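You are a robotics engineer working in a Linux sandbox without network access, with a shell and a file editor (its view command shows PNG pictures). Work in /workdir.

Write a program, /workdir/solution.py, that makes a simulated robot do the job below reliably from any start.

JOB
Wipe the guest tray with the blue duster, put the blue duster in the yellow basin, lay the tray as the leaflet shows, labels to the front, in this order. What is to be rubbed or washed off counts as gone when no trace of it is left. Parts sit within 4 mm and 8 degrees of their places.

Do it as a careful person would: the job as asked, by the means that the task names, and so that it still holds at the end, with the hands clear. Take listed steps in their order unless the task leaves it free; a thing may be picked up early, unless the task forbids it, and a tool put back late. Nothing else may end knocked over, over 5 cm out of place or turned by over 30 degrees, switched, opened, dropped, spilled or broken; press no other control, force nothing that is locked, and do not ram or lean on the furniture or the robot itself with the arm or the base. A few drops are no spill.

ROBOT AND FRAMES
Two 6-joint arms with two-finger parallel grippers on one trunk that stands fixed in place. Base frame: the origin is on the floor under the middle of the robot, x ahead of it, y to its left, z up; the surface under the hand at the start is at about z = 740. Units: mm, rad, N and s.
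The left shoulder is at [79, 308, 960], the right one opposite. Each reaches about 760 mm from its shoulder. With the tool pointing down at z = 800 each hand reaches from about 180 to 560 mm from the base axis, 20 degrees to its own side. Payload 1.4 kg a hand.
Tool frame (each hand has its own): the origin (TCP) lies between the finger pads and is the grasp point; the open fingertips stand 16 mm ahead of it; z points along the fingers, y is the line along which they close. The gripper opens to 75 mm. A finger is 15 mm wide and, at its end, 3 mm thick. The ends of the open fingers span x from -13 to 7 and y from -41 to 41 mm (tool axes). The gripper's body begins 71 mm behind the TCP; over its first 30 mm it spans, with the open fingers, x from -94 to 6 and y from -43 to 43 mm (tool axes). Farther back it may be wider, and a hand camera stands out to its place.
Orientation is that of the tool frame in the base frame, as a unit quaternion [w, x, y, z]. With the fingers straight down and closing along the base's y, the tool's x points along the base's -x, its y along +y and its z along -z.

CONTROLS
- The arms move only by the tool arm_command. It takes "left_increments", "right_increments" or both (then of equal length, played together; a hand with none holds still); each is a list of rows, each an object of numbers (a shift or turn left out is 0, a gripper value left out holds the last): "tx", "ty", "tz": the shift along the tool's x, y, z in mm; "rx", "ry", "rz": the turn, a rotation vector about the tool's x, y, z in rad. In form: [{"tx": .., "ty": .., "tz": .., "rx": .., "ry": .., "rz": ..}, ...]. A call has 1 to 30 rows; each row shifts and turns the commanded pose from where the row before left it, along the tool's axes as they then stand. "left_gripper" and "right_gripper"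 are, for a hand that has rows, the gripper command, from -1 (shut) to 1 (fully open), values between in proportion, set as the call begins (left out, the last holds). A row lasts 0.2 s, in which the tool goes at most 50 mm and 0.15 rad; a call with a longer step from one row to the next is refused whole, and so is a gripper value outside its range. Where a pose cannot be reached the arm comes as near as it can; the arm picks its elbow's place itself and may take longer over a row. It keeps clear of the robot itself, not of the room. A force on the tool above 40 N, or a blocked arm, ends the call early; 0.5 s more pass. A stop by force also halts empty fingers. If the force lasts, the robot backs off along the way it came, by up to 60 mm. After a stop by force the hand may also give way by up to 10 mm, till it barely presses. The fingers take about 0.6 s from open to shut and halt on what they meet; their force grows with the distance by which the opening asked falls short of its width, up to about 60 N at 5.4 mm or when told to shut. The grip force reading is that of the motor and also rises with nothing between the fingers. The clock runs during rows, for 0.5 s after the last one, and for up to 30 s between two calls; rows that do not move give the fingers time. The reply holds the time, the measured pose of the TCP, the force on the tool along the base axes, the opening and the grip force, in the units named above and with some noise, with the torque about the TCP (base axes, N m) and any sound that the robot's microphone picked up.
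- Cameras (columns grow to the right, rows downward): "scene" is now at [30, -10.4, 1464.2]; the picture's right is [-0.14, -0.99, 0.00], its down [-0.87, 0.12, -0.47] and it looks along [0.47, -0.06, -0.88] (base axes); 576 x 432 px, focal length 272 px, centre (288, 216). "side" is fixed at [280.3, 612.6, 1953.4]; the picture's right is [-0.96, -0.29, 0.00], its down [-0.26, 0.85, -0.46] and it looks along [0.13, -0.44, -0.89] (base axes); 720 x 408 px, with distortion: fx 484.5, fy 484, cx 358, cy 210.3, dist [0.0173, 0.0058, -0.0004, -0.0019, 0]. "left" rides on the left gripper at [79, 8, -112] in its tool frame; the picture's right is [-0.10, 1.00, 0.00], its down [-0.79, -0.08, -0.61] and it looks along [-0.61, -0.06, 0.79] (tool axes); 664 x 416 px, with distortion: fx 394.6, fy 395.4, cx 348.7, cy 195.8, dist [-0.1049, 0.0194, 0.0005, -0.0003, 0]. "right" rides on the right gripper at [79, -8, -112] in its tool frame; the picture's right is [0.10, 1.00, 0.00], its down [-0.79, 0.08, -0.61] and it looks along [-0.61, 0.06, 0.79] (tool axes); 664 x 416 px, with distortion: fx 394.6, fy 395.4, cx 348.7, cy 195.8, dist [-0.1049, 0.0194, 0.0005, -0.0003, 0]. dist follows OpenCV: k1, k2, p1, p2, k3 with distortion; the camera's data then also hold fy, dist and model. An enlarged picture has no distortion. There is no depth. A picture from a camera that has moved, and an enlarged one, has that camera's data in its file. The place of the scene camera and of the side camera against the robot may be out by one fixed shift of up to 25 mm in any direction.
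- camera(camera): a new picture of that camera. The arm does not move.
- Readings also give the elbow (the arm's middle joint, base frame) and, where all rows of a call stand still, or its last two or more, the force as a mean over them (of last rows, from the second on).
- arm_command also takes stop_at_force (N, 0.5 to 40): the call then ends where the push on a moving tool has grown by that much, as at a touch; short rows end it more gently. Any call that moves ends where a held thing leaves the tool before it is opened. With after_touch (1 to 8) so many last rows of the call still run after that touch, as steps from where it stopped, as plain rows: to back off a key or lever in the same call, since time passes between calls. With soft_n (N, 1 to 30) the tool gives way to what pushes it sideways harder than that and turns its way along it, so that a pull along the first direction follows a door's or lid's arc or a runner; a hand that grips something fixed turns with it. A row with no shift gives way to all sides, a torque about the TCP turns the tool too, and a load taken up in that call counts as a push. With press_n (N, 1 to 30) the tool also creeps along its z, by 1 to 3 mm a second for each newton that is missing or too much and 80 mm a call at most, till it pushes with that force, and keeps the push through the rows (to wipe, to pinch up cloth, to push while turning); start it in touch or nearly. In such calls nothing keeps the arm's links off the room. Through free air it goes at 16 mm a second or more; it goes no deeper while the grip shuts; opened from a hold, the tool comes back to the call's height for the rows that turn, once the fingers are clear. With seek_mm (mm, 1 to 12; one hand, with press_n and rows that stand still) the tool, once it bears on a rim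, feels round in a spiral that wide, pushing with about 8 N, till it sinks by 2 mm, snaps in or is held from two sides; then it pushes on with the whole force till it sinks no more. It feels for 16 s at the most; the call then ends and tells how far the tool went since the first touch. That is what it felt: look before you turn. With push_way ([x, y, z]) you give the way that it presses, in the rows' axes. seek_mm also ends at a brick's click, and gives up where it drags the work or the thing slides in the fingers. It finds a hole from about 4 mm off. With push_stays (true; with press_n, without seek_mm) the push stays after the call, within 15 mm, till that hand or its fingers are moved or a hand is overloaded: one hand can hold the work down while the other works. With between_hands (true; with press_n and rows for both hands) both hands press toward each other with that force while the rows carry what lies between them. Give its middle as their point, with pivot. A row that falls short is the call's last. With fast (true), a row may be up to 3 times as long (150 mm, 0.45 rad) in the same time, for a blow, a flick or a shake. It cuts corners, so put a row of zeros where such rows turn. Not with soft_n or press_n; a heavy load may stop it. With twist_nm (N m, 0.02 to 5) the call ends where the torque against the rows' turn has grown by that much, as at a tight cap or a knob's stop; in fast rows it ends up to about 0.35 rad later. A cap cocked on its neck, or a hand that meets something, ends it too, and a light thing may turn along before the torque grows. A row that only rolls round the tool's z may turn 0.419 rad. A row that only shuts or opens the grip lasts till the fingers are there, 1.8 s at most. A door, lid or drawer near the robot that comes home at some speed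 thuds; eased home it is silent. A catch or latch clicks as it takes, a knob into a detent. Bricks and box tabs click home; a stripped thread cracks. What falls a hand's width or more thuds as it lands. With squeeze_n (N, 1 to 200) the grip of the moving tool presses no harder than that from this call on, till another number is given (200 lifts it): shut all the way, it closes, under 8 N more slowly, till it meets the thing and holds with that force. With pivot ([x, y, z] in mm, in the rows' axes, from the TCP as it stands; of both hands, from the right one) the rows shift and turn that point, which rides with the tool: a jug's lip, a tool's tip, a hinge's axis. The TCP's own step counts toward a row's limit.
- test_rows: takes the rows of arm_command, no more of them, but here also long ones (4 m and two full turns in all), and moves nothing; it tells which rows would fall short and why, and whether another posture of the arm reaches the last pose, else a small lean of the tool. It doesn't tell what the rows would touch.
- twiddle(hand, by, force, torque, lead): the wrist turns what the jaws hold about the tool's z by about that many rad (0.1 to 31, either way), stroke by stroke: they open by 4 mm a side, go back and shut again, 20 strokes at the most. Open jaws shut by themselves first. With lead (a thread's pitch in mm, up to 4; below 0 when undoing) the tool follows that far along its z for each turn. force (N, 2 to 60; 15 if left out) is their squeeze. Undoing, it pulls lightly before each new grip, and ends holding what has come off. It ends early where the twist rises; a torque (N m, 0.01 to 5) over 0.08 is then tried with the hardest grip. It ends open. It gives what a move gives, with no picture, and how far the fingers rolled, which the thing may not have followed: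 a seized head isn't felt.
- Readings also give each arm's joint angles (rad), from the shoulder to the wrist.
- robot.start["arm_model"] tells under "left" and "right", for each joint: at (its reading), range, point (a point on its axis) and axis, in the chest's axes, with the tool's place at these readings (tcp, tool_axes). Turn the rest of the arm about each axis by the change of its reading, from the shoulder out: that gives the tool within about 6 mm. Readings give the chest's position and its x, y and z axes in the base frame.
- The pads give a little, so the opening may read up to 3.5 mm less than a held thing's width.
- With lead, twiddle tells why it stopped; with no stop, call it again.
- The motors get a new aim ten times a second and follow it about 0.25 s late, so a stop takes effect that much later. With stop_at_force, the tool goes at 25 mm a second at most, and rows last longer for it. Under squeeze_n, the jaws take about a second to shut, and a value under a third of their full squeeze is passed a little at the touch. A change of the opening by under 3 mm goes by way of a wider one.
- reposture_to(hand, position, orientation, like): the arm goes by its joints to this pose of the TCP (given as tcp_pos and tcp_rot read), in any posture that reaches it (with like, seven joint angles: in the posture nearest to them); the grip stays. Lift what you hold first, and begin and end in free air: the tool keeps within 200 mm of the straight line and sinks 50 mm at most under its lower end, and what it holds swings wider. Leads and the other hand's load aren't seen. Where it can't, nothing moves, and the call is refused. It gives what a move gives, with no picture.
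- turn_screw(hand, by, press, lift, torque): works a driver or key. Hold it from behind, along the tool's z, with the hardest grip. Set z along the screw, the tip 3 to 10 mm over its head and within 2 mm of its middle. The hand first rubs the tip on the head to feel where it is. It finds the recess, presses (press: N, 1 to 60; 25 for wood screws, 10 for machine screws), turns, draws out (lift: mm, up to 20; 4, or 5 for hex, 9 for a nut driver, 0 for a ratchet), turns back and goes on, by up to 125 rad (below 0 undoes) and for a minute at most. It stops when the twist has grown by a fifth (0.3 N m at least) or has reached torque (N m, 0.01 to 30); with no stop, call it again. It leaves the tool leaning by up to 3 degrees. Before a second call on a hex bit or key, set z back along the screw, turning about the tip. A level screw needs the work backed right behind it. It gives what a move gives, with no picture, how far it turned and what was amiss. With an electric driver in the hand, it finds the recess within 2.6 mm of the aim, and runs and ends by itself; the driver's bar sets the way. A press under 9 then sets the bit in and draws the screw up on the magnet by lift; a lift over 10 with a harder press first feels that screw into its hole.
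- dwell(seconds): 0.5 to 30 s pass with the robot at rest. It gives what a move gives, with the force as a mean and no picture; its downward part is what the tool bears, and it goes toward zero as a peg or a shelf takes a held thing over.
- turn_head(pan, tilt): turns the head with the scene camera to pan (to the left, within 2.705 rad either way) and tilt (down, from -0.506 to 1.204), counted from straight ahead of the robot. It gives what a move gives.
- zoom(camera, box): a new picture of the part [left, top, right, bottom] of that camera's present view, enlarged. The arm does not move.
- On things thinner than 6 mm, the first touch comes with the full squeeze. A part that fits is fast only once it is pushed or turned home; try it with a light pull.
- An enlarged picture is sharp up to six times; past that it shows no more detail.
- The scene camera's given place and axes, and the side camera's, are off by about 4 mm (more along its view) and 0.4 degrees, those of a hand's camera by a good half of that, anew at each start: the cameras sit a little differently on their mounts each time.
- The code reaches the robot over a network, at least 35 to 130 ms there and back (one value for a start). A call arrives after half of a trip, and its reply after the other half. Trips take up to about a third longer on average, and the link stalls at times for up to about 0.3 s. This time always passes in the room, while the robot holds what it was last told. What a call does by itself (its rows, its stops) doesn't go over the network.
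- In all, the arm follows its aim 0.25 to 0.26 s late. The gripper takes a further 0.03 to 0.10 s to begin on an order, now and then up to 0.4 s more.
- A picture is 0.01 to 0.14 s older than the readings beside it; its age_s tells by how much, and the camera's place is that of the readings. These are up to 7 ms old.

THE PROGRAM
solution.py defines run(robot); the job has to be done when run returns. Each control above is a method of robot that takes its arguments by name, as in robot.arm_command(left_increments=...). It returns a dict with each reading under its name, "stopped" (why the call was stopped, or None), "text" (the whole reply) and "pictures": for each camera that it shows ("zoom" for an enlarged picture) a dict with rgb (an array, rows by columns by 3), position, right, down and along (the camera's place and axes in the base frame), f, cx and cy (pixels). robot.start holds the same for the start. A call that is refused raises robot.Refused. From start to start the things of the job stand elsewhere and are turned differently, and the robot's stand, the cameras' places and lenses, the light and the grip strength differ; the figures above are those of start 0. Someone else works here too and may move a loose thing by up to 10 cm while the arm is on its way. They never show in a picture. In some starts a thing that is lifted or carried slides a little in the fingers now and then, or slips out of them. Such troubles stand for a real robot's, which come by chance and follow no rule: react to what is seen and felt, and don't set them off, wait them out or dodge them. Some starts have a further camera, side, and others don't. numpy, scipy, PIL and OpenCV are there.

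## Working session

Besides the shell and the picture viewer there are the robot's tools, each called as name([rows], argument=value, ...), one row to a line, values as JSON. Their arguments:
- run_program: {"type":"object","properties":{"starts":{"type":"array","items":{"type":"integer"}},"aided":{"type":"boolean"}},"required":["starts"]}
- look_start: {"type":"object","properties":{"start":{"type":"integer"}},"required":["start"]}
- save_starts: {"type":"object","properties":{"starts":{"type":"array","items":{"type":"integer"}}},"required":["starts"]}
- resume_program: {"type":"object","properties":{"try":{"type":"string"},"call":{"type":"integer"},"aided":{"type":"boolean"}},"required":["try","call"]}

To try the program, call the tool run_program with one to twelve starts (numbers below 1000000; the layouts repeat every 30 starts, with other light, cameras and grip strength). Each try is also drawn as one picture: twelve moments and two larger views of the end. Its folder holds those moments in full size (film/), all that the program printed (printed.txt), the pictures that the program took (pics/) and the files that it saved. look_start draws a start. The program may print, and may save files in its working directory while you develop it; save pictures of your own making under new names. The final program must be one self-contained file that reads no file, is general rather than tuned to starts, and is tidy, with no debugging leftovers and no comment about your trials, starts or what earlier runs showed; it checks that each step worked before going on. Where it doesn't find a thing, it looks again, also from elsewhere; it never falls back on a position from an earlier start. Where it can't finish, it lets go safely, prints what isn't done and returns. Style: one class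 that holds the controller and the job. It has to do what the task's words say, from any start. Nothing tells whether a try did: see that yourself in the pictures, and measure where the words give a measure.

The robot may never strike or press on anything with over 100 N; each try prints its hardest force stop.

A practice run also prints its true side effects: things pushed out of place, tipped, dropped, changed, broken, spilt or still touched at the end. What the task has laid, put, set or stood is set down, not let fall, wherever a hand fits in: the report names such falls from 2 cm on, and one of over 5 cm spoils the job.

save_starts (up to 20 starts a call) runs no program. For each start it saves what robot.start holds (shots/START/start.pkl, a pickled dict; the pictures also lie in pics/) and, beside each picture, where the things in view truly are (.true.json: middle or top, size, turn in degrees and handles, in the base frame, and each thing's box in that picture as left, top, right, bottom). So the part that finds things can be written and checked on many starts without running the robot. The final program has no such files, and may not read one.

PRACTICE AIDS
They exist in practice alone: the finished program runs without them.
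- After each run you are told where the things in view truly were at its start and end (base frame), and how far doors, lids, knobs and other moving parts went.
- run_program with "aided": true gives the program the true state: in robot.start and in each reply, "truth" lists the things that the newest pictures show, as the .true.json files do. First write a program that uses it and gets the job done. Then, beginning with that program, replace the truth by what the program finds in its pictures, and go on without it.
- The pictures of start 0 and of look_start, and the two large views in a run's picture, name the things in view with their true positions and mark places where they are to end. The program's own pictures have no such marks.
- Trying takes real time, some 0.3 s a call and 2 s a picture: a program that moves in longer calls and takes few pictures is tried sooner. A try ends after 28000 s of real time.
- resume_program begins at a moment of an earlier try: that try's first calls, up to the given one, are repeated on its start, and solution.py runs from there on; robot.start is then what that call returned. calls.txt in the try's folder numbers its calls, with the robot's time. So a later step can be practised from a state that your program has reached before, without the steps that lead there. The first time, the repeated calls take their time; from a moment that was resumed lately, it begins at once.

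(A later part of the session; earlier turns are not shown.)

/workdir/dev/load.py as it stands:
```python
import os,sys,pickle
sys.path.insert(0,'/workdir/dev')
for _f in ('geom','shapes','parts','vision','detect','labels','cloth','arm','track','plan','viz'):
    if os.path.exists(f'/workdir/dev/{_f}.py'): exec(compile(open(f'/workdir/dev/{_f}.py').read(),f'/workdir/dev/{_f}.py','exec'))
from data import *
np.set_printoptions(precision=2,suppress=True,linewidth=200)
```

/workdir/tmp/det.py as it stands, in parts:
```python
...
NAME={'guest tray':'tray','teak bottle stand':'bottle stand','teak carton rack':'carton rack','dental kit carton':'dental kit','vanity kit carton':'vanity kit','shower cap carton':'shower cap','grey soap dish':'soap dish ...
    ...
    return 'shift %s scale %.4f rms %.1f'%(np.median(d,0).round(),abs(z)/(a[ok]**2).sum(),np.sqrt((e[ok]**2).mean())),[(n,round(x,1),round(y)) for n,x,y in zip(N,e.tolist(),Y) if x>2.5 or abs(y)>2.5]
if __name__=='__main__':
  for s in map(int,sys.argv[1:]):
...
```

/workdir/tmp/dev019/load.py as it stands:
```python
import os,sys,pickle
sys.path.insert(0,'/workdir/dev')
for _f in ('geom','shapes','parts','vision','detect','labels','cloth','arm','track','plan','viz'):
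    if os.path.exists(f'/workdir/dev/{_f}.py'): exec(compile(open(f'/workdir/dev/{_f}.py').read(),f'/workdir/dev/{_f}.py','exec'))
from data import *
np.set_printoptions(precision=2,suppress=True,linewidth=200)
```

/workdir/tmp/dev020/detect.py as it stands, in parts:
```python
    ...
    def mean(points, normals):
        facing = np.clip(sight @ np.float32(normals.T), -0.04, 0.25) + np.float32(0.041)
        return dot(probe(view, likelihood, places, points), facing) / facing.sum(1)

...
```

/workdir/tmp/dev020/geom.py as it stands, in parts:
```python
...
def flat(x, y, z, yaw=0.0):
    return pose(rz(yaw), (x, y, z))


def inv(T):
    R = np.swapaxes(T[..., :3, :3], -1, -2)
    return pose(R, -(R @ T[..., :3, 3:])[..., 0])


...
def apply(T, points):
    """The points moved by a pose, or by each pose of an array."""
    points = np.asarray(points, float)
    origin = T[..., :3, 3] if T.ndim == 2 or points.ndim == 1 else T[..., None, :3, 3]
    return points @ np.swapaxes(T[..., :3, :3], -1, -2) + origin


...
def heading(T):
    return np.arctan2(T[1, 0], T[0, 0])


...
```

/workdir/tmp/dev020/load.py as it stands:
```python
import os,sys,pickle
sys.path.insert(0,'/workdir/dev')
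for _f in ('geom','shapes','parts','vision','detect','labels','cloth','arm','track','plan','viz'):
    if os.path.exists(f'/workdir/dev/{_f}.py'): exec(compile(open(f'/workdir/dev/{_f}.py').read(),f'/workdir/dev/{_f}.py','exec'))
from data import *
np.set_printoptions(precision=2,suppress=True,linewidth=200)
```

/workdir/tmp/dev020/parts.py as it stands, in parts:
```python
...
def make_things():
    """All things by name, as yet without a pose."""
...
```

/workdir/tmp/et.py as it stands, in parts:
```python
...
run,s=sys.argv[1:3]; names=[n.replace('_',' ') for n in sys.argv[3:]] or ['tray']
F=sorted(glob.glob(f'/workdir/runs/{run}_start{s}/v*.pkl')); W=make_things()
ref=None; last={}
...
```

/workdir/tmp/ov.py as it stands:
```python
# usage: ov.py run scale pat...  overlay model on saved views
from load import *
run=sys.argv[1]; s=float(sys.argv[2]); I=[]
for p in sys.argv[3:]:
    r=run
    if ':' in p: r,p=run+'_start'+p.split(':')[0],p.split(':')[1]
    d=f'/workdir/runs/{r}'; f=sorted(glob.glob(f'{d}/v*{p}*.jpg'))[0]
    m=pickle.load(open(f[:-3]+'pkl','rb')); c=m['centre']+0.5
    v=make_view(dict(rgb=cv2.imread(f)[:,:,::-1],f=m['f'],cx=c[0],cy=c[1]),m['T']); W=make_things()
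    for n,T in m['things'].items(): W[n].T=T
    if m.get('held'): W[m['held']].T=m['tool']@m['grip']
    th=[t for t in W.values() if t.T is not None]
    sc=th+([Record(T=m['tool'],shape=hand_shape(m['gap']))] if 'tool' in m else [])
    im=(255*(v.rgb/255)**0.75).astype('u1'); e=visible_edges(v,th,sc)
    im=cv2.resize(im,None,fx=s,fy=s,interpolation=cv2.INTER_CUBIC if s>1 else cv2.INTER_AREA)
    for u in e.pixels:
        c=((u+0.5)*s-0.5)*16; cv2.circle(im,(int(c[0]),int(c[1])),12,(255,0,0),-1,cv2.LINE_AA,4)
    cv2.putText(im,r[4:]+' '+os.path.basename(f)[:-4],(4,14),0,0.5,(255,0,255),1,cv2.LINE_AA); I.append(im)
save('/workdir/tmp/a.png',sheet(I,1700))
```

View /workdir/tmp/a.png

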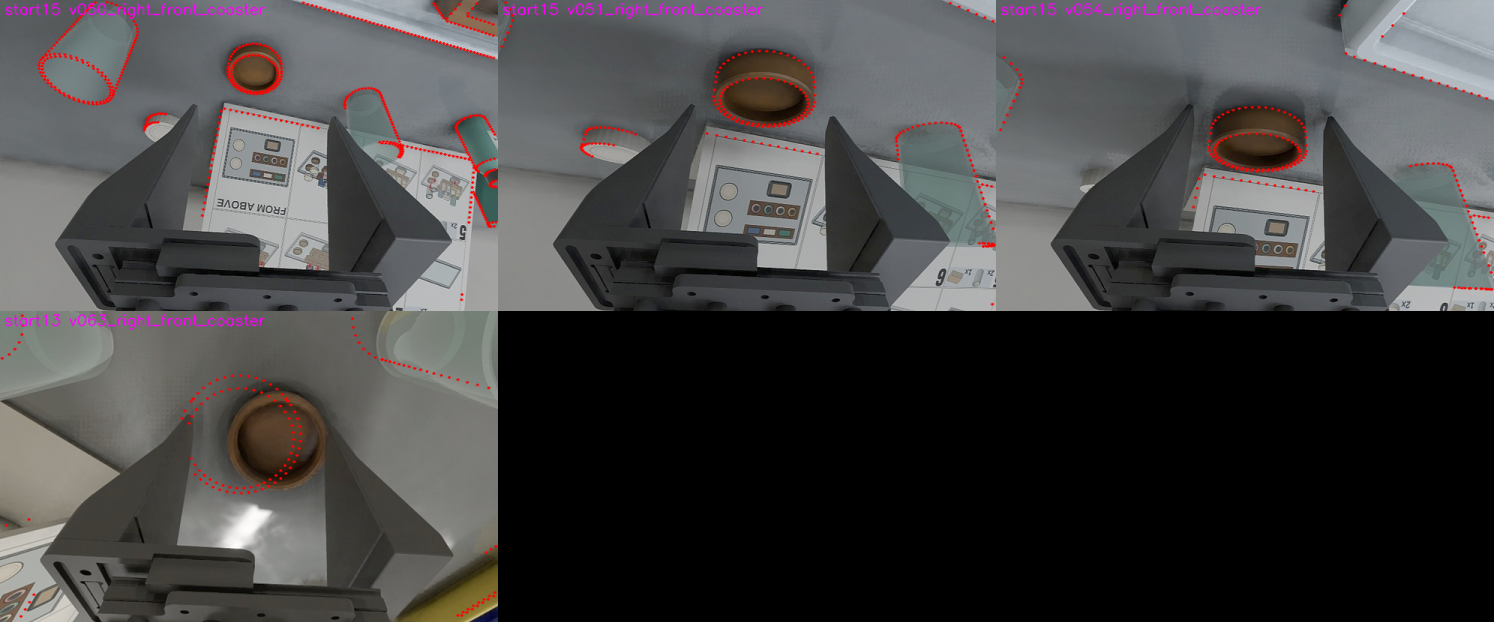

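```bash
cd /workdir && n=$(grep -n "look v060" runs/020_start13/trace.txt | cut -d: -f1); sed -n "$((n-4)),$((n+50))p" runs/020_start13/trace.txt | cut -c1-200; python3 - <<'E'
import pickle,glob,numpy as np
np.set_printoptions(precision=2,suppress=True)
for k in range(58,70):
    for f in glob.glob(f'/workdir/runs/020_start13/v{k:03d}*.pkl'):
        m=pickle.load(open(f,'rb')); print(f[-32:],m.get('q'))
E
```

```text
  #269 600.0 arm right_i=2 tcp [464. -54. 772.] lag [  3.   1.   6. -17. -12.   2.] F [0.1, -0.6, -0.4] gap 58.7 
  #270 601.1 arm right_i=2 tcp [464. -55. 771.] lag [  2.   0.   6. -10. -14.  13.] F [-0.8, -0.7, 0.5] gap 58.7 
  #271 602.1 arm right_i=2 tcp [464. -55. 772.] lag [  2.   1.   6.  -9. -11.  19.] F [0.5, 0.5, -1.3] gap 58.7 
 settle -> 3
  look v060_right_back_coaster <sup 0.86 n88 [-0.4 -0.   0.1] [1. 0. 1.]>  
 fit_grip -> [<sup 0.75 n80 [-0.1  0.2  0.2] [-5.  2. -0.]> <sup 0.75 n80 [-0.1  0.3  0.4] [-5.  3. -0.]>]
  #273 603.4 arm right_i=1 tcp [465. -55. 772.] lag [ 4.  1.  7. -5. -9. 10.] F [0.7, 0.5, -0.2] gap 58.7 
  #274 604.4 arm right_i=2 tcp [464. -56. 772.] lag [  3.   0.   7. -11. -12.   2.] F [-0.6, 0.0, -0.9] gap 58.7 
  #275 605.5 arm right_i=2 tcp [464. -54. 771.] lag [10.  1.  7. -7. 11. 13.] F [-2.3, -0.8, 0.3] gap 58.7 
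 settle -> 3
 line_up -> True
  #276 606.7 arm right_g=1.0 right_i=2 tcp [463. -54. 771.] lag [ 9.  1.  8. -9. 11. 15.] F [0.1, -0.8, -0.8] gap 75.2 
  #277 607.8 arm right_i=2 tcp [464. -55. 792.] lag [  5. -23.   8.  -5.  -0.   6.] F [-0.4, -0.1, -1.4] gap 75.2 
  look v061_right_back_coaster <sup 0.83 n206 [-0.1  0.1  0.6] [1. 0. 0.]>  back coaster:1.09[-0.5 -0.2] 
 put -> True
 LAID back coaster [1.9 0.4 0. ] due [ 0.3 -1.9] 1.4
lay( front coaster )
take( front coaster <lay right cost 2.0 w60 op75/75 tilt15 to [376. -50. 744.]> )
  #279 614.8 arm right_i=30 tcp [ 561. -243.  891.] lag [  -66.   121.  -149.    41.   111. -1016.] F [-2.2, -0.7, 0.3] gap 75.2 
  #280 617.7 arm right_i=10 tcp [ 621. -289.  880.] lag [  1. -36.  62. -28.  10.   2.] F [3.3, 1.0, -0.2] gap 75.2 
  look v062_right_front_coaster <sup 0.73 n352 [6.1 1.4 3.1] [ 5. -8.  1.]>  front coaster:1.20[ 0.8 -0.5] 
  #282 620.6 arm right_g=1.0 right_i=10 tcp [ 626. -295.  758.] lag [  0. -47.  34. -37.  -2.   2.] F [2.6, 1.3, -0.7] gap 75.2 
   fit front coaster <sup 0.33 n97 [-15.7  -0.9   0. ] [0. 0. 0.]>
  look v063_right_front_coaster <sup 0.18 n151 [-2.1  1.3 -0.8] [-1.  4.  1.]> UNPLACED front coaster:0.26[0. 0.] front glass:0.33[0. 0.] 
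   FORGET front coaster [ 639. -287.  740.]
 sight -> False
 take -> False
lay( front coaster )
survey( )
  #284 627.6 arm right_i=30 tcp [ 154. -528. 1015.] lag [-1221.   263.   -26.  -216.   -35.   217.] F [1.4, -0.8, 0.6] gap 75.2 
  #285 630.6 arm right_i=12 tcp [-149. -522.  946.] lag [-13.  12.  -8. -10.   1. -16.] F [0.3, 0.8, -0.2] gap 75.2 
  overview v064_scene
   fit soap <sup 0.86 n84 [-1.4 -1.9 -0. ] [0. 0. 1.]>
   find front coaster:[ 639. -287.  740.]
take( front coaster <lay right cost 1.9 w60 op75/75 tilt10 to [376. -50. 744.]> )
  #298 639.7 arm right_i=29 tcp [ 559. -332.  909.] lag [  8. -14.  57. -41.  -8.  -4.] F [0.1, 0.9, -0.7] gap 75.2 
  look v065_right_front_coaster <sup 0.72 n625 [-2.1 -4.1  0.4] [-0. -1. -7.]>  front coaster:1.00[-0.4 -0.5] 
  #300 645.2 arm right_g=1.0 right_i=21 tcp [ 635. -294.  775.] lag [  6. -51. 108. -64.   6.   6.] F [4.3, 0.7, -0.3] gap 75.2 
  look v066_right_front_coaster <sup 0.69 n169 [ 3.4  0.5 -0.8] [ 4. -8. -0.]>  front coaster:1.16[1.2 0.3] 
  #302 646.7 arm right_i=3 tcp [ 640. -291.  767.] lag [  5. -40.  57. -37. -10.   8.] F [3.1, 0.3, 0.2] gap 75.2 
  #303 648.0 arm right_i=2 tcp [ 641. -291.  775.] lag [  3.  -6.  31. -12. -14.   7.] F [-0.4, -0.3, 0.0] gap 75.2 
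  #304 649.2 arm right_i=2 tcp [ 637. -293.  761.] lag [  3. -24.  30. -22. -11.  -0.] F [4.9, 0.3, -0.8] gap 75.2 
  #305 650.3 arm right_i=2 tcp [ 640. -293.  773.] lag [ 2.  1. 15. -7. -1.  5.] F [-4.1, -0.8, 0.5] gap 75.2 
 settle -> 3
  #306 655.8 arm squeeze=20.0 right_g=-1.0 right_i=2 tcp [ 638. -293.  768.] lag [  1. -14.  29. -20.  -1.   5.] F [1.7, 0.4, 0.6] gap 0.0 
  #307 661.6 arm right_g=1.0 right_i=2 tcp [ 640. -293.  774.] lag [  1.  -8.  38. -24.  -3.   5.] F [-1.4, -0.4, -0.5] gap 41.1 
  #308 663.7 arm right_i=7 tcp [ 644. -293.  867.] lag [  2. -49. -24. -24.   1.   5.] F [-5.7, -0.3, -2.4] gap 41.1 
  #309 664.7 rep hand=right tcp [ 645. -291.  858.] lag [ -2. -40.  38. -17.  -3.   2.] F [2.3, 0.6, -0.3] gap 41.2 
 take -> False
 NOT LAID front coaster [221.7 276.6  -4. ] due [ 263.4 -237.2] 3.3
lay( front coaster )
survey( )
  #310 671.4 arm right_i=30 tcp [  87. -499. 1009.] lag [-917.  424. -206. -205.   -9.    5.] F [0.5, -1.2, 0.2] gap 41.2 
  #311 673.6 arm right_i=8 tcp [-154. -515.  946.] lag [  4.  17. -16.  -4.  -1.   3.] F [0.3, -0.4, 0.4] gap 41.3 
  overview v067_scene
rt13/v058_right_back_coaster.pkl [ 0.42  0.85  1.42  0.81 -0.1   1.79]
rt13/v059_right_back_coaster.pkl [ 0.42  0.88  1.44  0.76 -0.1   1.79]
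rt13/v060_right_back_coaster.pkl [ 0.41  0.88  1.44  0.75 -0.12  1.82]
rt13/v061_right_back_coaster.pkl [ 0.41  0.85  1.42  0.82 -0.12  1.8 ]
t13/v062_right_front_coaster.pkl [ 0.16  1.17  0.48  1.37  0.24 -1.94]
t13/v063_right_front_coaster.pkl [ 0.15  1.31  0.69  1.05  0.24 -1.96]
/runs/020_start13/v064_scene.pkl None
t13/v065_right_front_coaster.pkl [-0.07  0.81  0.97  1.06 -0.18 -0.57]
t13/v066_right_front_coaster.pkl [ 0.13  1.36  0.5   1.18  0.16 -1.98]
/runs/020_start13/v067_scene.pkl None
t13/v068_right_front_coaster.pkl [ 0.04  0.7   1.18  0.91 -0.02  0.02]
/runs/020_start13/v069_left_.pkl [-0.15  1.    0.63  1.41 -0.28  1.82]
```

```bash
cd /workdir && cat > tmp/slid.py <<'E'
import re,sys,numpy as np
run=sys.argv[1]
for s in sys.argv[2:]:
    last=''
    for l in open(f'/workdir/runs/{run}_start{s}/trace.txt'):
        m=re.match(r'  look (v\S+)',l)
        if m: last=m.group(1)
        m=re.findall(r'<sup ([\d.]+) n(\d+) \[([^]]*)\] \[([^]]*)\]>',l) if 'fit_grip' in l else []
        if m:
            a,b=m
            if float(b[0])>float(a[0])+0.1 and float(b[0])>0.35 or float(a[0])<0.3: print(s,last[:24],a[0],a[1],'->',b[0],b[1],re.sub(r'\s+',' ',b[2]),'|',re.sub(r'\s+',' ',b[3]))
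E
python3 tmp/slid.py 020 0 1 5 6 7 13 14 15 16 17; grep -c fit_grip runs/020_start*/trace.txt | tr '\n' ' '
```

```text
0 v110_right_dental_kit 0.78 41 -> 0.89 39  1.6 0.2 -0.5 |  1. 61. -10.
0 v145_left_shampoo 0.58 43 -> 0.70 22 -1.4 -0.1 13.5 | -1. 8. 1.
0 v146_left_shampoo 0.49 45 -> 0.67 38  0.3 0.4 13.7 | 36. 76. -2.
0 v148_left_shampoo 0.32 29 -> 0.55 35  6.2 -2.4 -2.7 | -13. -38. -0.
0 v149_left_shampoo 0.12 31 -> 0.38 26 -3.8 0.7 2.8 | 20. 58. 9.
0 v150_left_shampoo 0.27 42 -> 0.33 41  1.8 -0.8 -0.3 | 13. 32. 2.
0 v152_left_shampoo 0.27 16 -> 0.57 15  1. -0.9 4.  | -23. -42. 1.
0 v183_right_shampoo 0.46 78 -> 0.71 78  1.4 1.2 -0.4 | -64. 93. 2.
1 v093_left_dental_kit 0.79 54 -> 0.95 52  0.2 -1.2 -0.7 | -68. 3. -17.
1 v124_left_shampoo 0.72 73 -> 0.87 75 -0. 0. -4. |  7. -2. -0.
5 v031_left_carton_rack 0.40 207 -> 0.83 187  1.4 -0.5 -0.2 |  5. 80. -2.
5 v041_left_soap_dish 0.27 137 -> 0.39 133 -1.2 -0. 6.  |  1. 138. 12.
5 v043_left_soap_dish 0.39 123 -> 0.51 107 16.6 -2.7 14.  |  -8. -66. -4.
5 v044_left_soap_dish 0.54 106 -> 0.73 130  2.5 1.7 -0.1 |  7. -133. -30.
5 v055_right_back_coaster 0.37 73 -> 0.65 70  8.1 0.4 -2.9 | 21. 16. -1.
5 v061_right_front_coaster 0.57 76 -> 0.74 74  3.1 9.5 -1.6 |  52. -67. -1.
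5 v089_left_shower_cap 0.72 59 -> 0.93 57  0.5 -0.4 -3.1 | 84. 7. 14.
5 v090_left_shower_cap 0.77 59 -> 0.97 57  0.1 -0.3 0.5 | 127. -16. -2.
5 v103_right_dental_kit 0.55 78 -> 0.89 70  1.4 1.7 -0.  |  22. 237. -14.
5 v131_left_shampoo 0.67 38 -> 0.85 43 -1.9 0.4 6.9 |  5. 19. 6.
5 v149_left_soap 0.33 59 -> 0.88 63 3.5 4.6 5.8 | 12. -8. -0.
5 v154_left_soap 0.56 61 -> 0.84 61  0.1 1.2 -6.6 |  3. 53. 2.
5 v160_right_back_glass 0.57 60 -> 0.72 63 -1.9 -2.1 0.1 |  -2. -27. 9.
5 v168_right_front_glass 0.59 64 -> 0.87 34 -0.3 0.4 15.6 | -130. -8. 8.
5 v169_right_front_glass 0.53 78 -> 0.77 84  1.2 4.8 -19.7 | -132. -6. 25.
5 v170_right_front_glass 0.44 74 -> 0.57 44 -0. 3.7 -4.4 | -31. -9. 6.
5 v171_right_front_glass 0.60 39 -> 0.71 38 -0.3 -1.7 1.8 |  10. -24. 11.
5 v173_right_front_glass 0.37 31 -> 0.90 63 -0.4 0.8 -6.2 | -37. 31. -9.
5 v179_left_front_glass 0.22 106 -> 0.51 101 -2.2 0.9 7.3 | 108. 217. 13.
6 v080_left_shower_cap 0.00 0 -> 0.00 0 0. 0. 0. | 0. 0. 0.
6 v081_left_shower_cap 0.00 0 -> 0.00 0 0. 0. 0. | 0. 0. 0.
6 v087_left_dental_kit 0.54 67 -> 0.90 69  1.5 -0.7 -7.4 |  5. -20. 5.
6 v154_right_shampoo 0.49 52 -> 0.75 51  0.1 1.7 -4.  | -12. 3. -0.
6 v168_left_soap 0.78 58 -> 0.91 59  0. 0.8 -4.4 | -58. 3. 5.
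6 v174_right_back_glass 0.36 57 -> 0.59 57  2.5 -0.5 -2.  |  -4. -55. -3.
6 v176_right_back_glass 0.39 42 -> 0.67 42  5. -0.2 0.5 |  26. 112. -11.
6 v178_right_back_glass 0.59 42 -> 0.71 41 -3.8 2.2 -2.2 | 48. 63. 2.
6 v196_left_vanity_kit 0.00 0 -> 0.00 0 0. 0. 0. | 0. 0. 0.
6 v197_left_vanity_kit 0.00 0 -> 0.00 0 0. 0. 0. | 0. 0. 0.
6 v198_left_vanity_kit 0.00 0 -> 0.00 0 0. 0. 0. | 0. 0. 0.
6 v199_left_vanity_kit 0.00 0 -> 0.00 0 0. 0. 0. | 0. 0. 0.
6 v200_left_vanity_kit 0.00 0 -> 0.00 0 0. 0. 0. | 0. 0. 0.
6 v205_right_shower_cap 0.79 37 -> 0.90 37  0.2 2. -0.9 | 12. 21. 3.
6 v232_right_shampoo 0.30 75 -> 0.77 76  0.7 -3. -6.  |  8. -1. -0.
7 v036_left_soap_dish 0.17 104 -> 0.69 114  0.8 8.3 -16.2 | 84. -5. 17.
7 v064_left_vanity_kit 0.85 45 -> 0.96 45  4. -0.3 -1.2 |  0. 18. -3.
7 v183_right_front_cover 0.19 54 -> 0.64 55  1.1 -0.1 1.3 |  58. 141. -10.
7 v184_right_front_cover 0.33 56 -> 0.59 56  1.9 -0.9 -0.9 |  67. 101. 21.
7 v188_right_front_cover 0.29 55 -> 0.95 54  1.2 1.6 -0.3 | -103. 120. 20.
7 v192_right_front_cover 0.23 54 -> 0.77 54  0.8 -0.5 1.9 | -318. -11. 52.
7 v198_right_front_cover 0.27 56 -> 0.64 57  0.6 -0.4 0.8 |  37. 105. 14.
13 v133_left_dental_kit 0.82 59 -> 0.96 62  0.5 -0.1 -7.  | -15. 1. 2.
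13 v170_left_soap 0.72 60 -> 0.87 61 -0.6 -0.1 6.4 | 0. 6. 4.
14 v036_left_soap_dish 0.38 121 -> 0.59 115  -0.7 -16.3 3.9 | -106. 12. -16.
14 v039_left_soap_dish 0.52 114 -> 0.63 114 -1.6 2.7 3.6 | 31. -2. 23.
14 v136_right_front_glass 0.41 120 -> 0.68 127 -3.2 -0.2 10.2 | 25. 18. 3.
14 v145_left_vanity_kit 0.00 0 -> 0.00 0 0. 0. 0. | 0. 0. 0.
14 v208_right_front_cover 0.38 56 -> 0.63 55 -0.7 1.3 -0.2 | -111. -4. 1.
14 v210_right_front_cover 0.31 52 -> 0.61 52  0.1 -0.1 1.1 | -118. 7. -25.
15 v024_left_carton_rack 0.45 99 -> 0.89 103 -0.6 1.4 -9.  |  6. 2. -1.
15 v083_right_shower_cap 0.85 37 -> 0.96 35 -0.1 5.3 -3.1 | -75. -3. -2.
15 v091_left_dental_kit 0.80 30 -> 0.97 31  0.4 -1.8 -2.6 | -27. 1. 2.
15 v110_left_shower_gel 0.61 73 -> 0.73 67  4.6 3.9 -0.6 | -53. 62. 2.
15 v156_right_front_glass 0.16 93 -> 0.52 98  2.3 -2.2 6.4 | -32. -19. 0.
16 v065_right_front_coaster 0.80 40 -> 0.97 41  0.4 -1.5 -9.1 | -101. -18. -9.
16 v125_left_conditioner 0.56 54 -> 0.79 56  0. -0.7 1.7 | 92. 34. -1.
16 v126_left_conditioner 0.62 57 -> 0.75 59 0. 0.6 0.5 | 70. 28. -2.
16 v127_left_conditioner 0.52 57 -> 0.72 59 -0.2 0.1 0.4 | 77. 31. -2.
16 v134_left_conditioner 0.17 56 -> 0.75 55  0.6 -0.2 2.3 | -457. 153. 52.
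16 v155_left_conditioner 0.18 57 -> 0.63 53  1.9 3.3 -5.2 | -357. 283. 4.
16 v156_left_conditioner 0.47 61 -> 0.88 45 -3.6 -5.4 4.8 | -165. 133. 3.
16 v170_left_conditioner 0.28 73 -> 0.80 70 -0.1 -0.5 -0.1 | -216. 209. -13.
16 v173_left_conditioner 0.22 69 -> 0.62 57  1.9 1.6 -4.8 | -130. 123. -32.
16 v174_left_conditioner 0.49 47 -> 0.60 47  2.8 3.1 -1.5 | -7. 10. 2.
16 v175_left_conditioner 0.55 46 -> 0.76 59 -2. 6.7 6.2 | 225. 55. -2.
16 v181_left_bottle_stand 0.49 138 -> 0.93 128 0.7 5.9 8.  |  93. 16. -17.
16 v183_left_bottle_stand 0.33 146 -> 0.67 175 -0.2 0.6 0.3 | 152. -7. 15.
16 v200_left_conditioner 0.28 61 -> 0.73 55 -0.6 -0.2 0.1 |  68. -217. 4.
16 v204_left_conditioner 0.21 69 -> 0.89 47 0.4 0.3 0.4 |  121. -345. 60.
16 v211_left_conditioner 0.40 80 -> 0.82 70 -0.5 -0.5 1.7 | -166. 148. -37.
16 v233_left_conditioner 0.74 72 -> 0.88 72 0.1 0. 0.7 | -86. 57. -6.
16 v240_left_conditioner 0.67 56 -> 0.79 54 -0. -0.4 1.9 |  69. -34. 0.
16 v243_left_conditioner 0.59 56 -> 0.74 58 0.7 0.7 1.7 |  91. -59. 1.
16 v244_left_conditioner 0.49 56 -> 0.69 58 0.1 0.8 1.3 |  98. -52. 10.
16 v246_left_conditioner 0.35 76 -> 0.76 72 -0.1 -0.5 0.9 |  68. -100. -31.
16 v248_left_conditioner 0.28 74 -> 0.78 57 0.6 2.6 5.8 | 137. -83. 38.
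17 v174_left_soap 0.83 61 -> 0.93 58 -7.4 0.5 0.6 | 19. 78. 0.
17 v184_right_back_glass 0.36 78 -> 0.55 80 -0.7 -0.1 4.6 |  20. -18. 9.
17 v196_right_back_cover 0.32 58 -> 0.74 59  1.3 0.2 -1.1 | -44. 156. 29.
17 v197_right_back_cover 0.25 62 -> 0.56 37 1.9 0.2 1.2 | -47. 206. -12.
17 v198_right_back_cover 0.63 39 -> 0.81 39 -0.3 1.8 -2.2 | -61. -15. 8.
runs/020_start0/trace.txt:96 runs/020_start1/trace.txt:78 runs/020_start13/trace.txt:53 runs/020_start14/trace.txt:98 runs/020_start15/trace.txt:73 runs/020_start16/trace.txt:157 runs/020_start17/trace.txt:59 runs/020_start5/trace.txt:99 runs/020_start6/trace.txt:93 runs/020_start7/trace.txt:73 
```

```bash
cd /workdir && cat > tmp/reg.py <<'E'
from views import *
from det import NAME
def tp(t): return np.array(t.get('centre',t.get('top')),float)
def series(run,s):
    """file, meta, true middles and yaws in the program's frame"""
    F=sorted(glob.glob(f'/workdir/runs/{run}_start{s}/v*.pkl')); M=[pickle.load(open(f,'rb')) for f in F]; W=make_things(); X=None
    for f,m in zip(F,M):
        tr={NAME[k]:v for k,v in m.get('truth',{}).items() if k in NAME}
        if X is None:
            if m['things']['tray'] is None or 'tray' not in tr or m['things']['soap'] is None and m['things']['shampoo'] is None: continue
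            P=[(apply(m['things'][n],W[n].shape.middle)[:2],tp(t)[:2]) for n,t in tr.items() if n in W and m['things'][n] is not None and n!='basin']
            A,B=(np.array([p[k] for p in P])@[1,1j] for k in (0,1)); ok=np.abs(A-B-np.median((A-B).real)-1j*np.median((A-B).imag))<10; A,B=A[ok],B[ok]
            z=((A-A.mean())*np.conj(B-B.mean())).sum(); z/=abs(z); E=m['things']['tray'][:2,3]@[1,1j]; c=E-z*(tp(tr['tray'])[:2]@[1,1j]); c=(c+A.mean()-z*B.mean())/2
            X=flat(c.real,c.imag,0,np.angle(z))
        true={}
        for n,t in tr.items():
            p=apply(X,tp(t)); names=[k for k in W if k==n or n in('coaster','glass') and k.endswith(n)]
            pos=lambda k:m['tool']@m['grip'] if m.get('held')==k else m['things'][k]
            names=[k for k in names if pos(k) is not None]
            if names and n!='basin':
                k=min(names,key=lambda k:np.linalg.norm(apply(pos(k),W[k].shape.middle)-p))
                true[k]=Record(p=p,yaw=np.radians(t['yaw'])+heading(X),tilt=t.get('tilt',0),err=apply(pos(k),W[k].shape.middle)-p)
        yield f[:-3]+'jpg',m,true
STARTS=[0,1,5,6,7,13,14,15,16,17]
if __name__=='__main__':
    import collections
    D=collections.defaultdict(lambda:([],[])); H=[]
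    for s in STARTS:
        for f,m,true in series('020',s):
            for n,c in m.get('clarity',{}).items():
                if n in true:
                    e=np.linalg.norm(true[n].err); k=n.split()[-1]+('*' if f.endswith(n.replace(' ','_')+'.jpg') else '')
                    if e<3: D[k][0].append(c)
                    elif e>7: D[k][1].append(c)
            if m.get('held') in true: H.append((s,os.path.basename(f)[:-4],true[m['held']].err))
    for k,(a,b) in sorted(D.items()): print(k.ljust(13),len(a),np.percentile(a,[1,5,20,50]) if a else '',' wrong',len(b),np.percentile(b,[50,80,95]) if b else '')
    E=np.array([h[2] for h in H]); print(len(E),np.percentile(np.linalg.norm(E[:,:2],axis=1),[50,80,95]),np.percentile(E[:,2],[5,20,50,80,95]))
    for h in H:
        if 4<np.linalg.norm(h[2])<60: print(h[0],h[1],h[2].round(),end='; ')
E
./py ../tmp/reg.py
```

```text
cap           472 [0.7  0.83 0.91 1.  ]  wrong 0 
cap*          51 [0.94 1.02 1.06 1.13]  wrong 0 
coaster       396 [0.75 0.82 0.95 1.07]  wrong 32 [0.92 1.04 1.07]
coaster*      46 [0.52 0.88 1.06 1.1 ]  wrong 3 [0.12 0.16 0.18]
conditioner   316 [0.66 0.77 0.84 0.92]  wrong 4 [0.2  0.34 0.46]
conditioner*  68 [0.84 0.86 0.92 1.02]  wrong 3 [0.21 0.31 0.35]
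dish          754 [0.31 0.67 0.87 1.04]  wrong 1 [0.23 0.23 0.23]
dish*         51 [0.94 0.99 1.07 1.14]  wrong 9 [0.79 1.   1.01]
gel           339 [0.67 0.75 0.83 0.92]  wrong 1 [0.47 0.47 0.47]
gel*          40 [0.79 0.85 0.92 0.97]  wrong 0 
glass         281 [0.35 0.5  0.65 0.88]  wrong 0 
glass*        21 [0.89 0.89 0.93 1.  ]  wrong 0 
kit           893 [0.67 0.8  0.94 1.04]  wrong 2 [0.27 0.28 0.28]
kit*          93 [0.85 0.91 1.03 1.12]  wrong 0 
lotion        255 [0.63 0.78 0.86 0.95]  wrong 0 
lotion*       53 [0.58 0.88 0.93 1.01]  wrong 0 
rack          987 [0.77 0.96 1.13 1.25]  wrong 3 [0.56 0.57 0.57]
rack*         39 [1.16 1.2  1.22 1.31]  wrong 0 
shampoo       248 [0.8  0.88 0.94 1.  ]  wrong 21 [0.6  0.81 0.89]
shampoo*      37 [0.94 0.96 1.   1.06]  wrong 10 [0.73 0.74 0.75]
soap          348 [0.71 0.93 1.08 1.22]  wrong 0 
soap*         60 [0.99 1.19 1.24 1.28]  wrong 6 [0.22 0.47 0.76]
stand         698 [0.83 0.99 1.15 1.24]  wrong 326 [0.67 0.88 1.22]
stand*        29 [1.24 1.25 1.3  1.35]  wrong 17 [0.8  1.07 1.16]
tray          1430 [0.73 0.95 1.21 1.36]  wrong 122 [0.58 1.04 1.22]
726 [0.93 1.82 4.1 ] [-1.88 -0.75 -0.16  0.41  1.25]
0 v145_left_shampoo [-0.  0. 13.]; 0 v146_left_shampoo [ 4. -4. 31.]; 0 v148_left_shampoo [ 4. -0. 24.]; 0 v149_left_shampoo [ 5. -4. 25.]; 0 v150_left_shampoo [-1. -1. 23.]; 0 v151_left_shampoo [ 5.  2. 24.]; 0 v152_left_shampoo [ 4. -1. 23.]; 0 v154_left_shampoo [ 1. -3. 24.]; 1 v089_left_dental_kit [-0.  4.  2.]; 1 v090_left_dental_kit [0. 4. 2.]; 1 v092_left_dental_kit [0. 4. 0.]; 5 v041_left_soap_dish [-18.   2. -15.]; 5 v042_left_soap_dish [-14.   4. -19.]; 5 v043_left_soap_dish [ 3. -1. -5.]; 5 v044_left_soap_dish [6. 0. 1.]; 5 v045_left_soap_dish [ 5.  0. -0.]; 5 v046_left_soap_dish [ 5.  0. -0.]; 5 v056_right_back_coaster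 [ 1. -2. -4.]; 5 v057_right_back_coaster [ 1. -1. -5.]; 5 v085_left_shower_cap [ 1. -4.  2.]; 5 v104_right_dental_kit [-14. -10. -23.]; 5 v106_right_dental_kit [ 7.  0. -2.]; 6 v031_left_bottle_stand [ 1. 45. -0.]; 6 v032_left_bottle_stand [ 1. 46.  1.]; 6 v033_left_bottle_stand [ 2. 46.  1.]; 6 v205_right_shower_cap [ 3.  2. -3.]; 7 v024_left_carton_rack [ 4. -3.  5.]; 7 v036_left_soap_dish [-2. -6. -5.]; 7 v037_left_soap_dish [-2. -6. -4.]; 7 v038_left_soap_dish [-2. -6. -4.]; 14 v036_left_soap_dish [ 0. -7. -6.]; 14 v037_left_soap_dish [ 1. -7. -6.]; 14 v038_left_soap_dish [ 1. -7. -6.]; 14 v039_left_soap_dish [-1. -4. -2.]; 15 v083_right_shower_cap [-0.  3. -2.]; 16 v042_left_bottle_stand [  1. -45.   1.]; 16 v043_left_bottle_stand [  1. -45.  -2.]; 16 v044_left_bottle_stand [ -0. -45.  -4.]; 16 v063_right_front_coaster [-1.  4. -2.]; 16 v064_right_front_coaster [-3.  4.  1.]; 16 v065_right_front_coaster [-2.  3. -7.]; 16 v155_left_conditioner [ 3.  5. -7.]; 16 v173_left_conditioner [ 3.  2. -5.]; 16 v174_left_conditioner [ 6.  8. -5.]; 16 v181_left_bottle_stand [ -0. -45.  -4.]; 16 v182_left_bottle_stand [  0. -44.  -5.]; 16 v183_left_bottle_stand [  1. -44.  -5.]; 16 v184_left_bottle_stand [  0. -45.  -2.]; 16 v185_left_bottle_stand [  0. -45.  -2.]; 17 v174_left_soap [-9.  1.  2.]; 
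```

```bash
cd /workdir && python3 tmp/tr.py 020 14 | cut -c1-700 | head -14; python3 tmp/tr.py 020 5 | cut -c1-500| grep -i "soap"; ./py ../tmp/ov.py 020 0.62 14:035 14:036 14:039 5:040 5:041 5:044 7:035 7:036
```

```text
S T[> )] P[aside] S 
110 CARTON RACK: T[lay L c0.9 w40 op64/46 tilt0] P[lay] OK[2.4 1 0 ] due [ 0.9 -2.4] 0.2v027 
146 BOTTLE STAND: T[lay L c0.9 w52 op75/72 tilt5] P[lay] OK[-0.3 0.1 0 ] due [0.1 0.3] 0.0v033 
178 SOAP DISH: T[lay L c1.4 w58 op75/70 tilt10] P[lay] ixv036 P[lay] OK[-1.6 1.2 0 ] due [1.3 1.6] 0.4v040 
222 BACK COASTER: T[lay R c1.2 w60 op75/75 tilt0] P[lay] OK[-0.4 0.3 -0 ] due [0.3 0.4] 2.4v046 
258 FRONT COASTER: T[lay R c8.5 w60 op75/75 tilt55] P[lay] NOT[-2.6 -1.6 0 ] due [-1.5 2.6] 0.3v052 
293 FRONT COASTER: T[lay R c2.7 w6 op30/26 tilt0] Txv053 OK[-2.3 -1.4 0 ] due [-1.3 2.4] 0.3v053 S 
305 VANITY KIT: T[lay L c0.8 w45 op69/65 tilt15] P[lay] E OK[-0.6 0.4 0 ] due [-0.1 -0.5] 0.6v061 
348 SHOWER CAP: V T[aside L c4.5 w22 op46/42 tilt25] P[aside] NOT[-239.8 19.8 -9 ] due [ 22.1 238.8] 29.8v066 
379 SHOWER CAP: T[lay L c0.5 w22 op46/42 tilt10] P[lay] E OK[-0.3 0.3 0 ] due [-0.8 -1.2] 0.0v073 
421 DENTAL KIT: T[lay L c0.5 w22 op46/42 tilt20] P[lay] E OK[ 1 0.8 -0 ] due [-1.3 -0.3] 0.1v082 S 
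480 SOAP DISH: T[lay L c2.7 w58 op75/70 tilt0] Txv084 OK[-2.9 0.4 0 ] due [0.5 2.9] 0.3v084 S 
492 CONDITIONER: T[lay L c0.0 w35 op59/55 tilt0] P[lay] E OK[ 0.8 1.1 -0 ] due [-0.5 0.2] 0.0v095 
555 SHOWER GEL: T[lay L c0.0 w35 op59/55 tilt0] P[lay] E OK[0 1.3 0 ] due [-0.1 0 ] 0.3v103 
234 SOAP DISH: T[lay L c4.8 w58 op75/70 tilt35] P[lay] ixv043 P[lay] NOT[ 4.6 -0.7 0 ] due [-4.6 0.8] 0.4v047 
285 SOAP DISH: T[lay L c2.7 w4 op28/24 tilt0] P[lay] OK[ 0.1 -0.3 0 ] due [-0.1 0.3] 0.6v052 
936 SOAP: T[aside L c5.7 w58 op75/75 tilt20] P[aside] NOT[ 195.3 -118.6 -8 ] due [-194 123.1] 44.0v150 
963 SOAP: T[lay L c2.2 w38 op62/58 tilt5] P[lay] OK[ 0.8 -1.8 0 ] due [-1.3 1.9] 0.7v156 
1215 SOAP: T[lay L c5.5 w38 op52/50 tilt0] P[lay] OK[-0.1 -2.6 0 ] due [ 0.3 -1.7] 1.4v192 S 
1266 SOAP: T[lay L c6.4 w38 op52/44 tilt0] Txv195 OK[-0.1 -3.3 0 ] due [ 0.7 -2 ] 1.0v195 S 
1360 SOAP: T[lay L c6.6 w38 op52/44 tilt0] Txv210 OK[-0.6 -1.7 0 ] due [ 0.5 -2 ] 0.6v210 S 
1374 SOAP: T[lay L c6.6 w38 op52/44 tilt0] Txv212 OK[-0.7 -1.6 0 ] due [ 0.5 -2 ] 0.7v212 S 
1388 SOAP: T[lay L c6.6 w38 op52/44 tilt0] Txv214 OK[-0.2 -1.7 0 ] due [ 0.2 -2 ] 1.0v214 S
```

View /workdir/tmp/a.png

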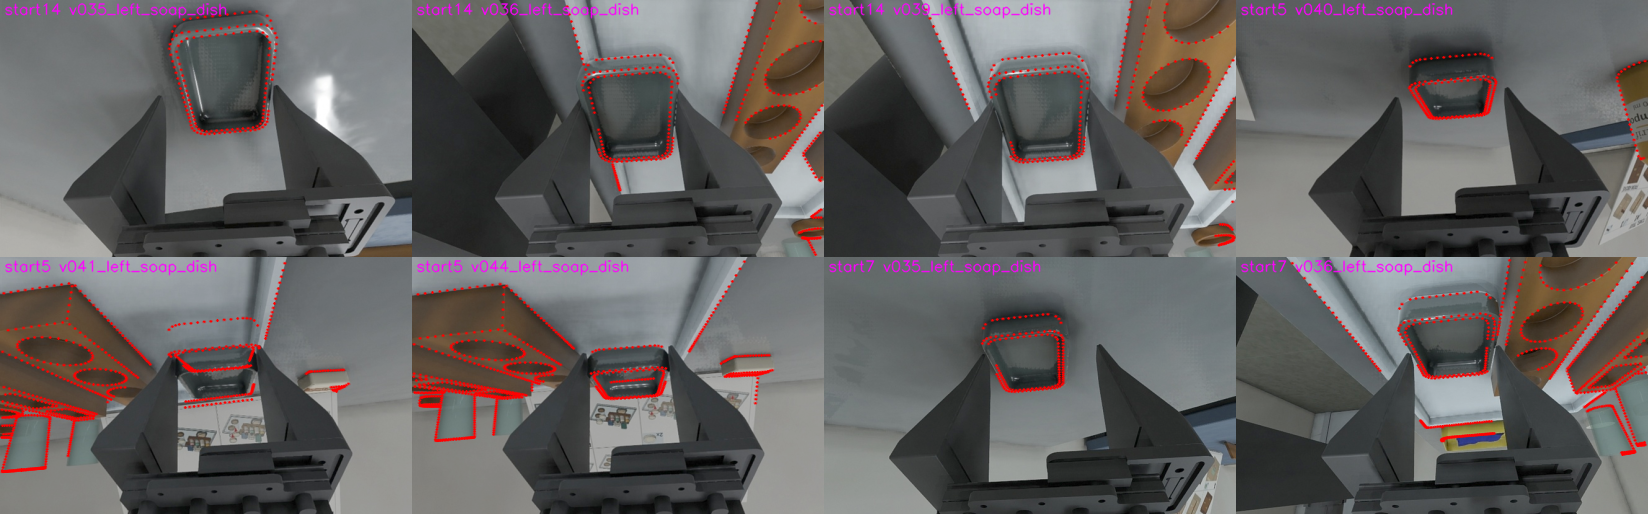

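```bash
cd /workdir && cat > tmp/held.py <<'E'
from reg import *
run,s,a,b=sys.argv[1],*map(int,sys.argv[2:5])
for f,m,true in series(run,s):
    k=int(os.path.basename(f)[1:4])
    if a<=k<=b and 'tool' in m:
        n=m.get('held') or ' '.join(os.path.basename(f)[:-4].split('_')[2:])
        if n in true:
            W=make_things(); T=m['tool']@m['grip'] if m.get('held') else m['things'][n]
            print(k,n,'held' if m.get('held') else '','true in tool',apply(inv(m['tool']),true[n].p).round(1),'tilt',true[n].tilt,'| est',apply(inv(m['tool'])@T,W[n].shape.middle).round(1),'tilt',round(np.degrees(np.arccos(min(T[2,2],1)))),'z',round(true[n].p[2]),'gap',m['gap'],'tooltilt',round(np.degrees(np.arccos(-m['tool'][2,2]))))
E
./py ../tmp/held.py 020 14 35 40; ./py ../tmp/held.py 020 5 40 47; ./py ../tmp/held.py 020 7 35 40;  ./py ../tmp/held.py 020 5 102 107; sed -n 178,200p runs/020_start14/trace.txt | cut -c1-180
```

```text
35 soap dish  true in tool [ 9.2  5.6 16.5] tilt 0 | est [ 7.8  5.8 16.8] tilt 0 z 749 gap 74.8 tooltilt 11
36 soap dish held true in tool [-10.4  -1.4  11. ] tilt 4 | est [-16.8  -0.7  17.8] tilt 6 z 776 gap 57.7 tooltilt 10
37 soap dish held true in tool [-9.9 -0.9 12.1] tilt 3 | est [-16.4   0.3  18.2] tilt 1 z 779 gap 57.7 tooltilt 4
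38 soap dish held true in tool [-10.7  -1.   12. ] tilt 3 | est [-16.9   0.2  18.4] tilt 1 z 758 gap 57.7 tooltilt 4
39 soap dish held true in tool [-10.8  -1.6  11.9] tilt 2 | est [-14.2  -2.1  14.4] tilt 1 z 762 gap 57.7 tooltilt 6
40 soap dish  true in tool [-5.8 -3.8 38.8] tilt 0 | est [-7.5 -3.4 39. ] tilt 0 z 753 gap 69.7 tooltilt 7
40 soap dish  true in tool [-7.4  4.6 32.2] tilt 0 | est [-8.6  2.3 33.2] tilt 0 z 749 gap 74.9 tooltilt 37
41 soap dish held true in tool [-27.5  -1.   28.1] tilt 3 | est [-4.5  0.3 30.8] tilt 13 z 773 gap 57.9 tooltilt 33
42 soap dish held true in tool [-27.7  -1.7  27.1] tilt 11 | est [-3.8  1.2 30.9] tilt 3 z 768 gap 57.9 tooltilt 44
43 soap dish held true in tool [-28.8  -1.4  27.1] tilt 13 | est [-27.7  -1.9  32.9] tilt 4 z 774 gap 57.9 tooltilt 46
44 soap dish held true in tool [-27.9  -1.6  27.9] tilt 8 | est [-32.5  -1.2  31.1] tilt 7 z 777 gap 57.9 tooltilt 41
45 soap dish held true in tool [-27.9  -1.5  28.2] tilt 0 | est [-31.7  -1.5  31. ] tilt 1 z 758 gap 57.9 tooltilt 34
46 soap dish held true in tool [-28.1  -1.4  28.2] tilt 1 | est [-31.7  -1.4  30.9] tilt 0 z 760 gap 57.9 tooltilt 34
47 soap dish  true in tool [-10.    0.2  51.6] tilt 0 | est [-10.5   0.   51.9] tilt 0 z 753 gap 64.2 tooltilt 35
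35 soap dish  true in tool [-19.9 -12.9  43.3] tilt 0 | est [-20.7 -12.9  43.7] tilt 0 z 749 gap 74.4 tooltilt 23
36 soap dish held true in tool [ 5.3  2.7 24.1] tilt 5 | est [ 1.9  0.4 30.8] tilt 4 z 764 gap 57.2 tooltilt 26
37 soap dish held true in tool [ 5.6  2.5 23.6] tilt 2 | est [ 2.1  0.4 30.3] tilt 1 z 777 gap 57.2 tooltilt 30
38 soap dish held true in tool [ 5.3  2.4 24.4] tilt 2 | est [ 2.   0.4 30.5] tilt 1 z 758 gap 57.2 tooltilt 29
39 soap dish  true in tool [13.2  1.7 34.8] tilt 0 | est [12.1  1.5 35.4] tilt 0 z 753 gap 74.9 tooltilt 30
40 soap dish  true in tool [-23.1   7.3 133.2] tilt 0 | est [-22.9   7.5 133.2] tilt 0 z 753 gap 74.9 tooltilt 0
102 dental kit  true in tool [22.9  2.1 74.3] tilt 0 | est [21.7  1.9 74.7] tilt 0 z 790 gap 53.5 tooltilt 20
103 dental kit held true in tool [13.1  2.3 30. ] tilt 11 | est [10.3  1.9 30.7] tilt 11 z 869 gap 21.5 tooltilt 22
104 dental kit held true in tool [-13.5  12.2  19.7] tilt 4 | est [10.7  2.  31.6] tilt 0 z 867 gap 21.5 tooltilt 33
106 dental kit held true in tool [14.2  1.3 24.8] tilt 4 | est [10.3  2.  30.6] tilt 3 z 865 gap 21.5 tooltilt 37
107 dental kit held true in tool [13.7  1.1 31. ] tilt 12 | est [11.5  1.4 31.7] tilt 12 z 834 gap 21.5 tooltilt 28
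lay( soap dish )
take( soap dish <lay left cost 1.4 w58 op75/70 tilt10 to [263. 123. 744.]> )
  #154 418.3 arm left_in=30 tcp [533. 456. 884.] lag [  66.   28.  -79.   18.   -2. -107.] F [-3.4, -0.8, -0.7] gap 71.7 
  #155 419.7 arm left_in=4 tcp [536. 488. 886.] lag [  5. -13.   6.  -1.  -0. -10.] F [-2.2, -2.4, -1.2] gap 71.7 
  look v034_left_soap_dish <sup 0.67 n209 [ 2.7 -0.6  1.7] [ 4. -5. -4.]>  soap dish:1.13[1.1 0. ] conditioner:0.81[0.5 1.8] 
  #157 422.1 arm left_gr=1.0 left_in=8 tcp [531. 522. 758.] lag [  3. -57.  46. -33.  -4.   2.] F [4.3, 0.9, -0.6] gap 74.8 
  look v035_left_soap_dish <sup 0.69 n142 [-18.2 -11.7 -17.3] [-42.  45.  -4.]>  soap dish:1.25[-0.2 -0.1] 
  #159 423.9 arm left_in=5 tcp [533. 521. 761.] lag [  4. -12.  30.   5.  18.   6.] F [3.5, 2.5, 1.2] gap 74.7 
  #160 424.8 arm left_in=2 tcp [533. 519. 760.] lag [ 2.  0. 38.  6. 17.  7.] F [2.2, 1.4, 3.8] gap 74.8 
  #161 425.8 arm left_in=2 tcp [530. 517. 760.] lag [-0.  2. 35.  8. 17. -8.] F [2.5, 2.5, 3.5] gap 74.8 
  #162 426.8 arm left_in=2 tcp [530. 518. 760.] lag [-1.  7. 29. -2. 17. -3.] F [2.6, 1.7, 4.9] gap 74.8 
 settle -> 3
  #163 429.0 arm squeeze=20.0 left_gr=-1.0 left_in=2 tcp [528. 515. 760.] lag [-2.  9. 25. -7.  6. -3.] F [0.0, -0.4, 1.4] gap 57.7 
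 take -> True
put( <lay left cost 0.6 w58 op58/70 tilt11 to [263. 123. 744.]> )
  #164 435.6 arm left_in=30 tcp [306. 136. 902.] lag [-166.   93.  450. -526.   42.  212.] F [-0.5, -0.2, -1.3] gap 57.7 
  #165 438.0 arm left_in=9 tcp [245. 129. 786.] lag [ -2.  10.   9. -10.   6.  -3.] F [0.1, 0.5, -0.1] gap 57.7 
  look v036_left_soap_dish <sup 0.84 n225 [18.  -7.2 10.4] [-26. -48.   5.]>  
 fit_grip -> [<sup 0.38 n121 [-0.1 -3.1  2.2] [-12.   1.  -6.]> <sup 0.59 n115 [ -0.7 -16.3   3.9] [-106.   12.  -16.]>]
 inspect -> False
 put -> False
put( <lay left cost 0.7 w58 op58/70 tilt10 to [263. 123. 744.]> )
  #167 441.7 arm left_in=13 tcp [262. 140. 791.] lag [-3. 18. -0. -8. -8. -4.] F [0.3, 0.2, -0.5] gap 57.7 
```

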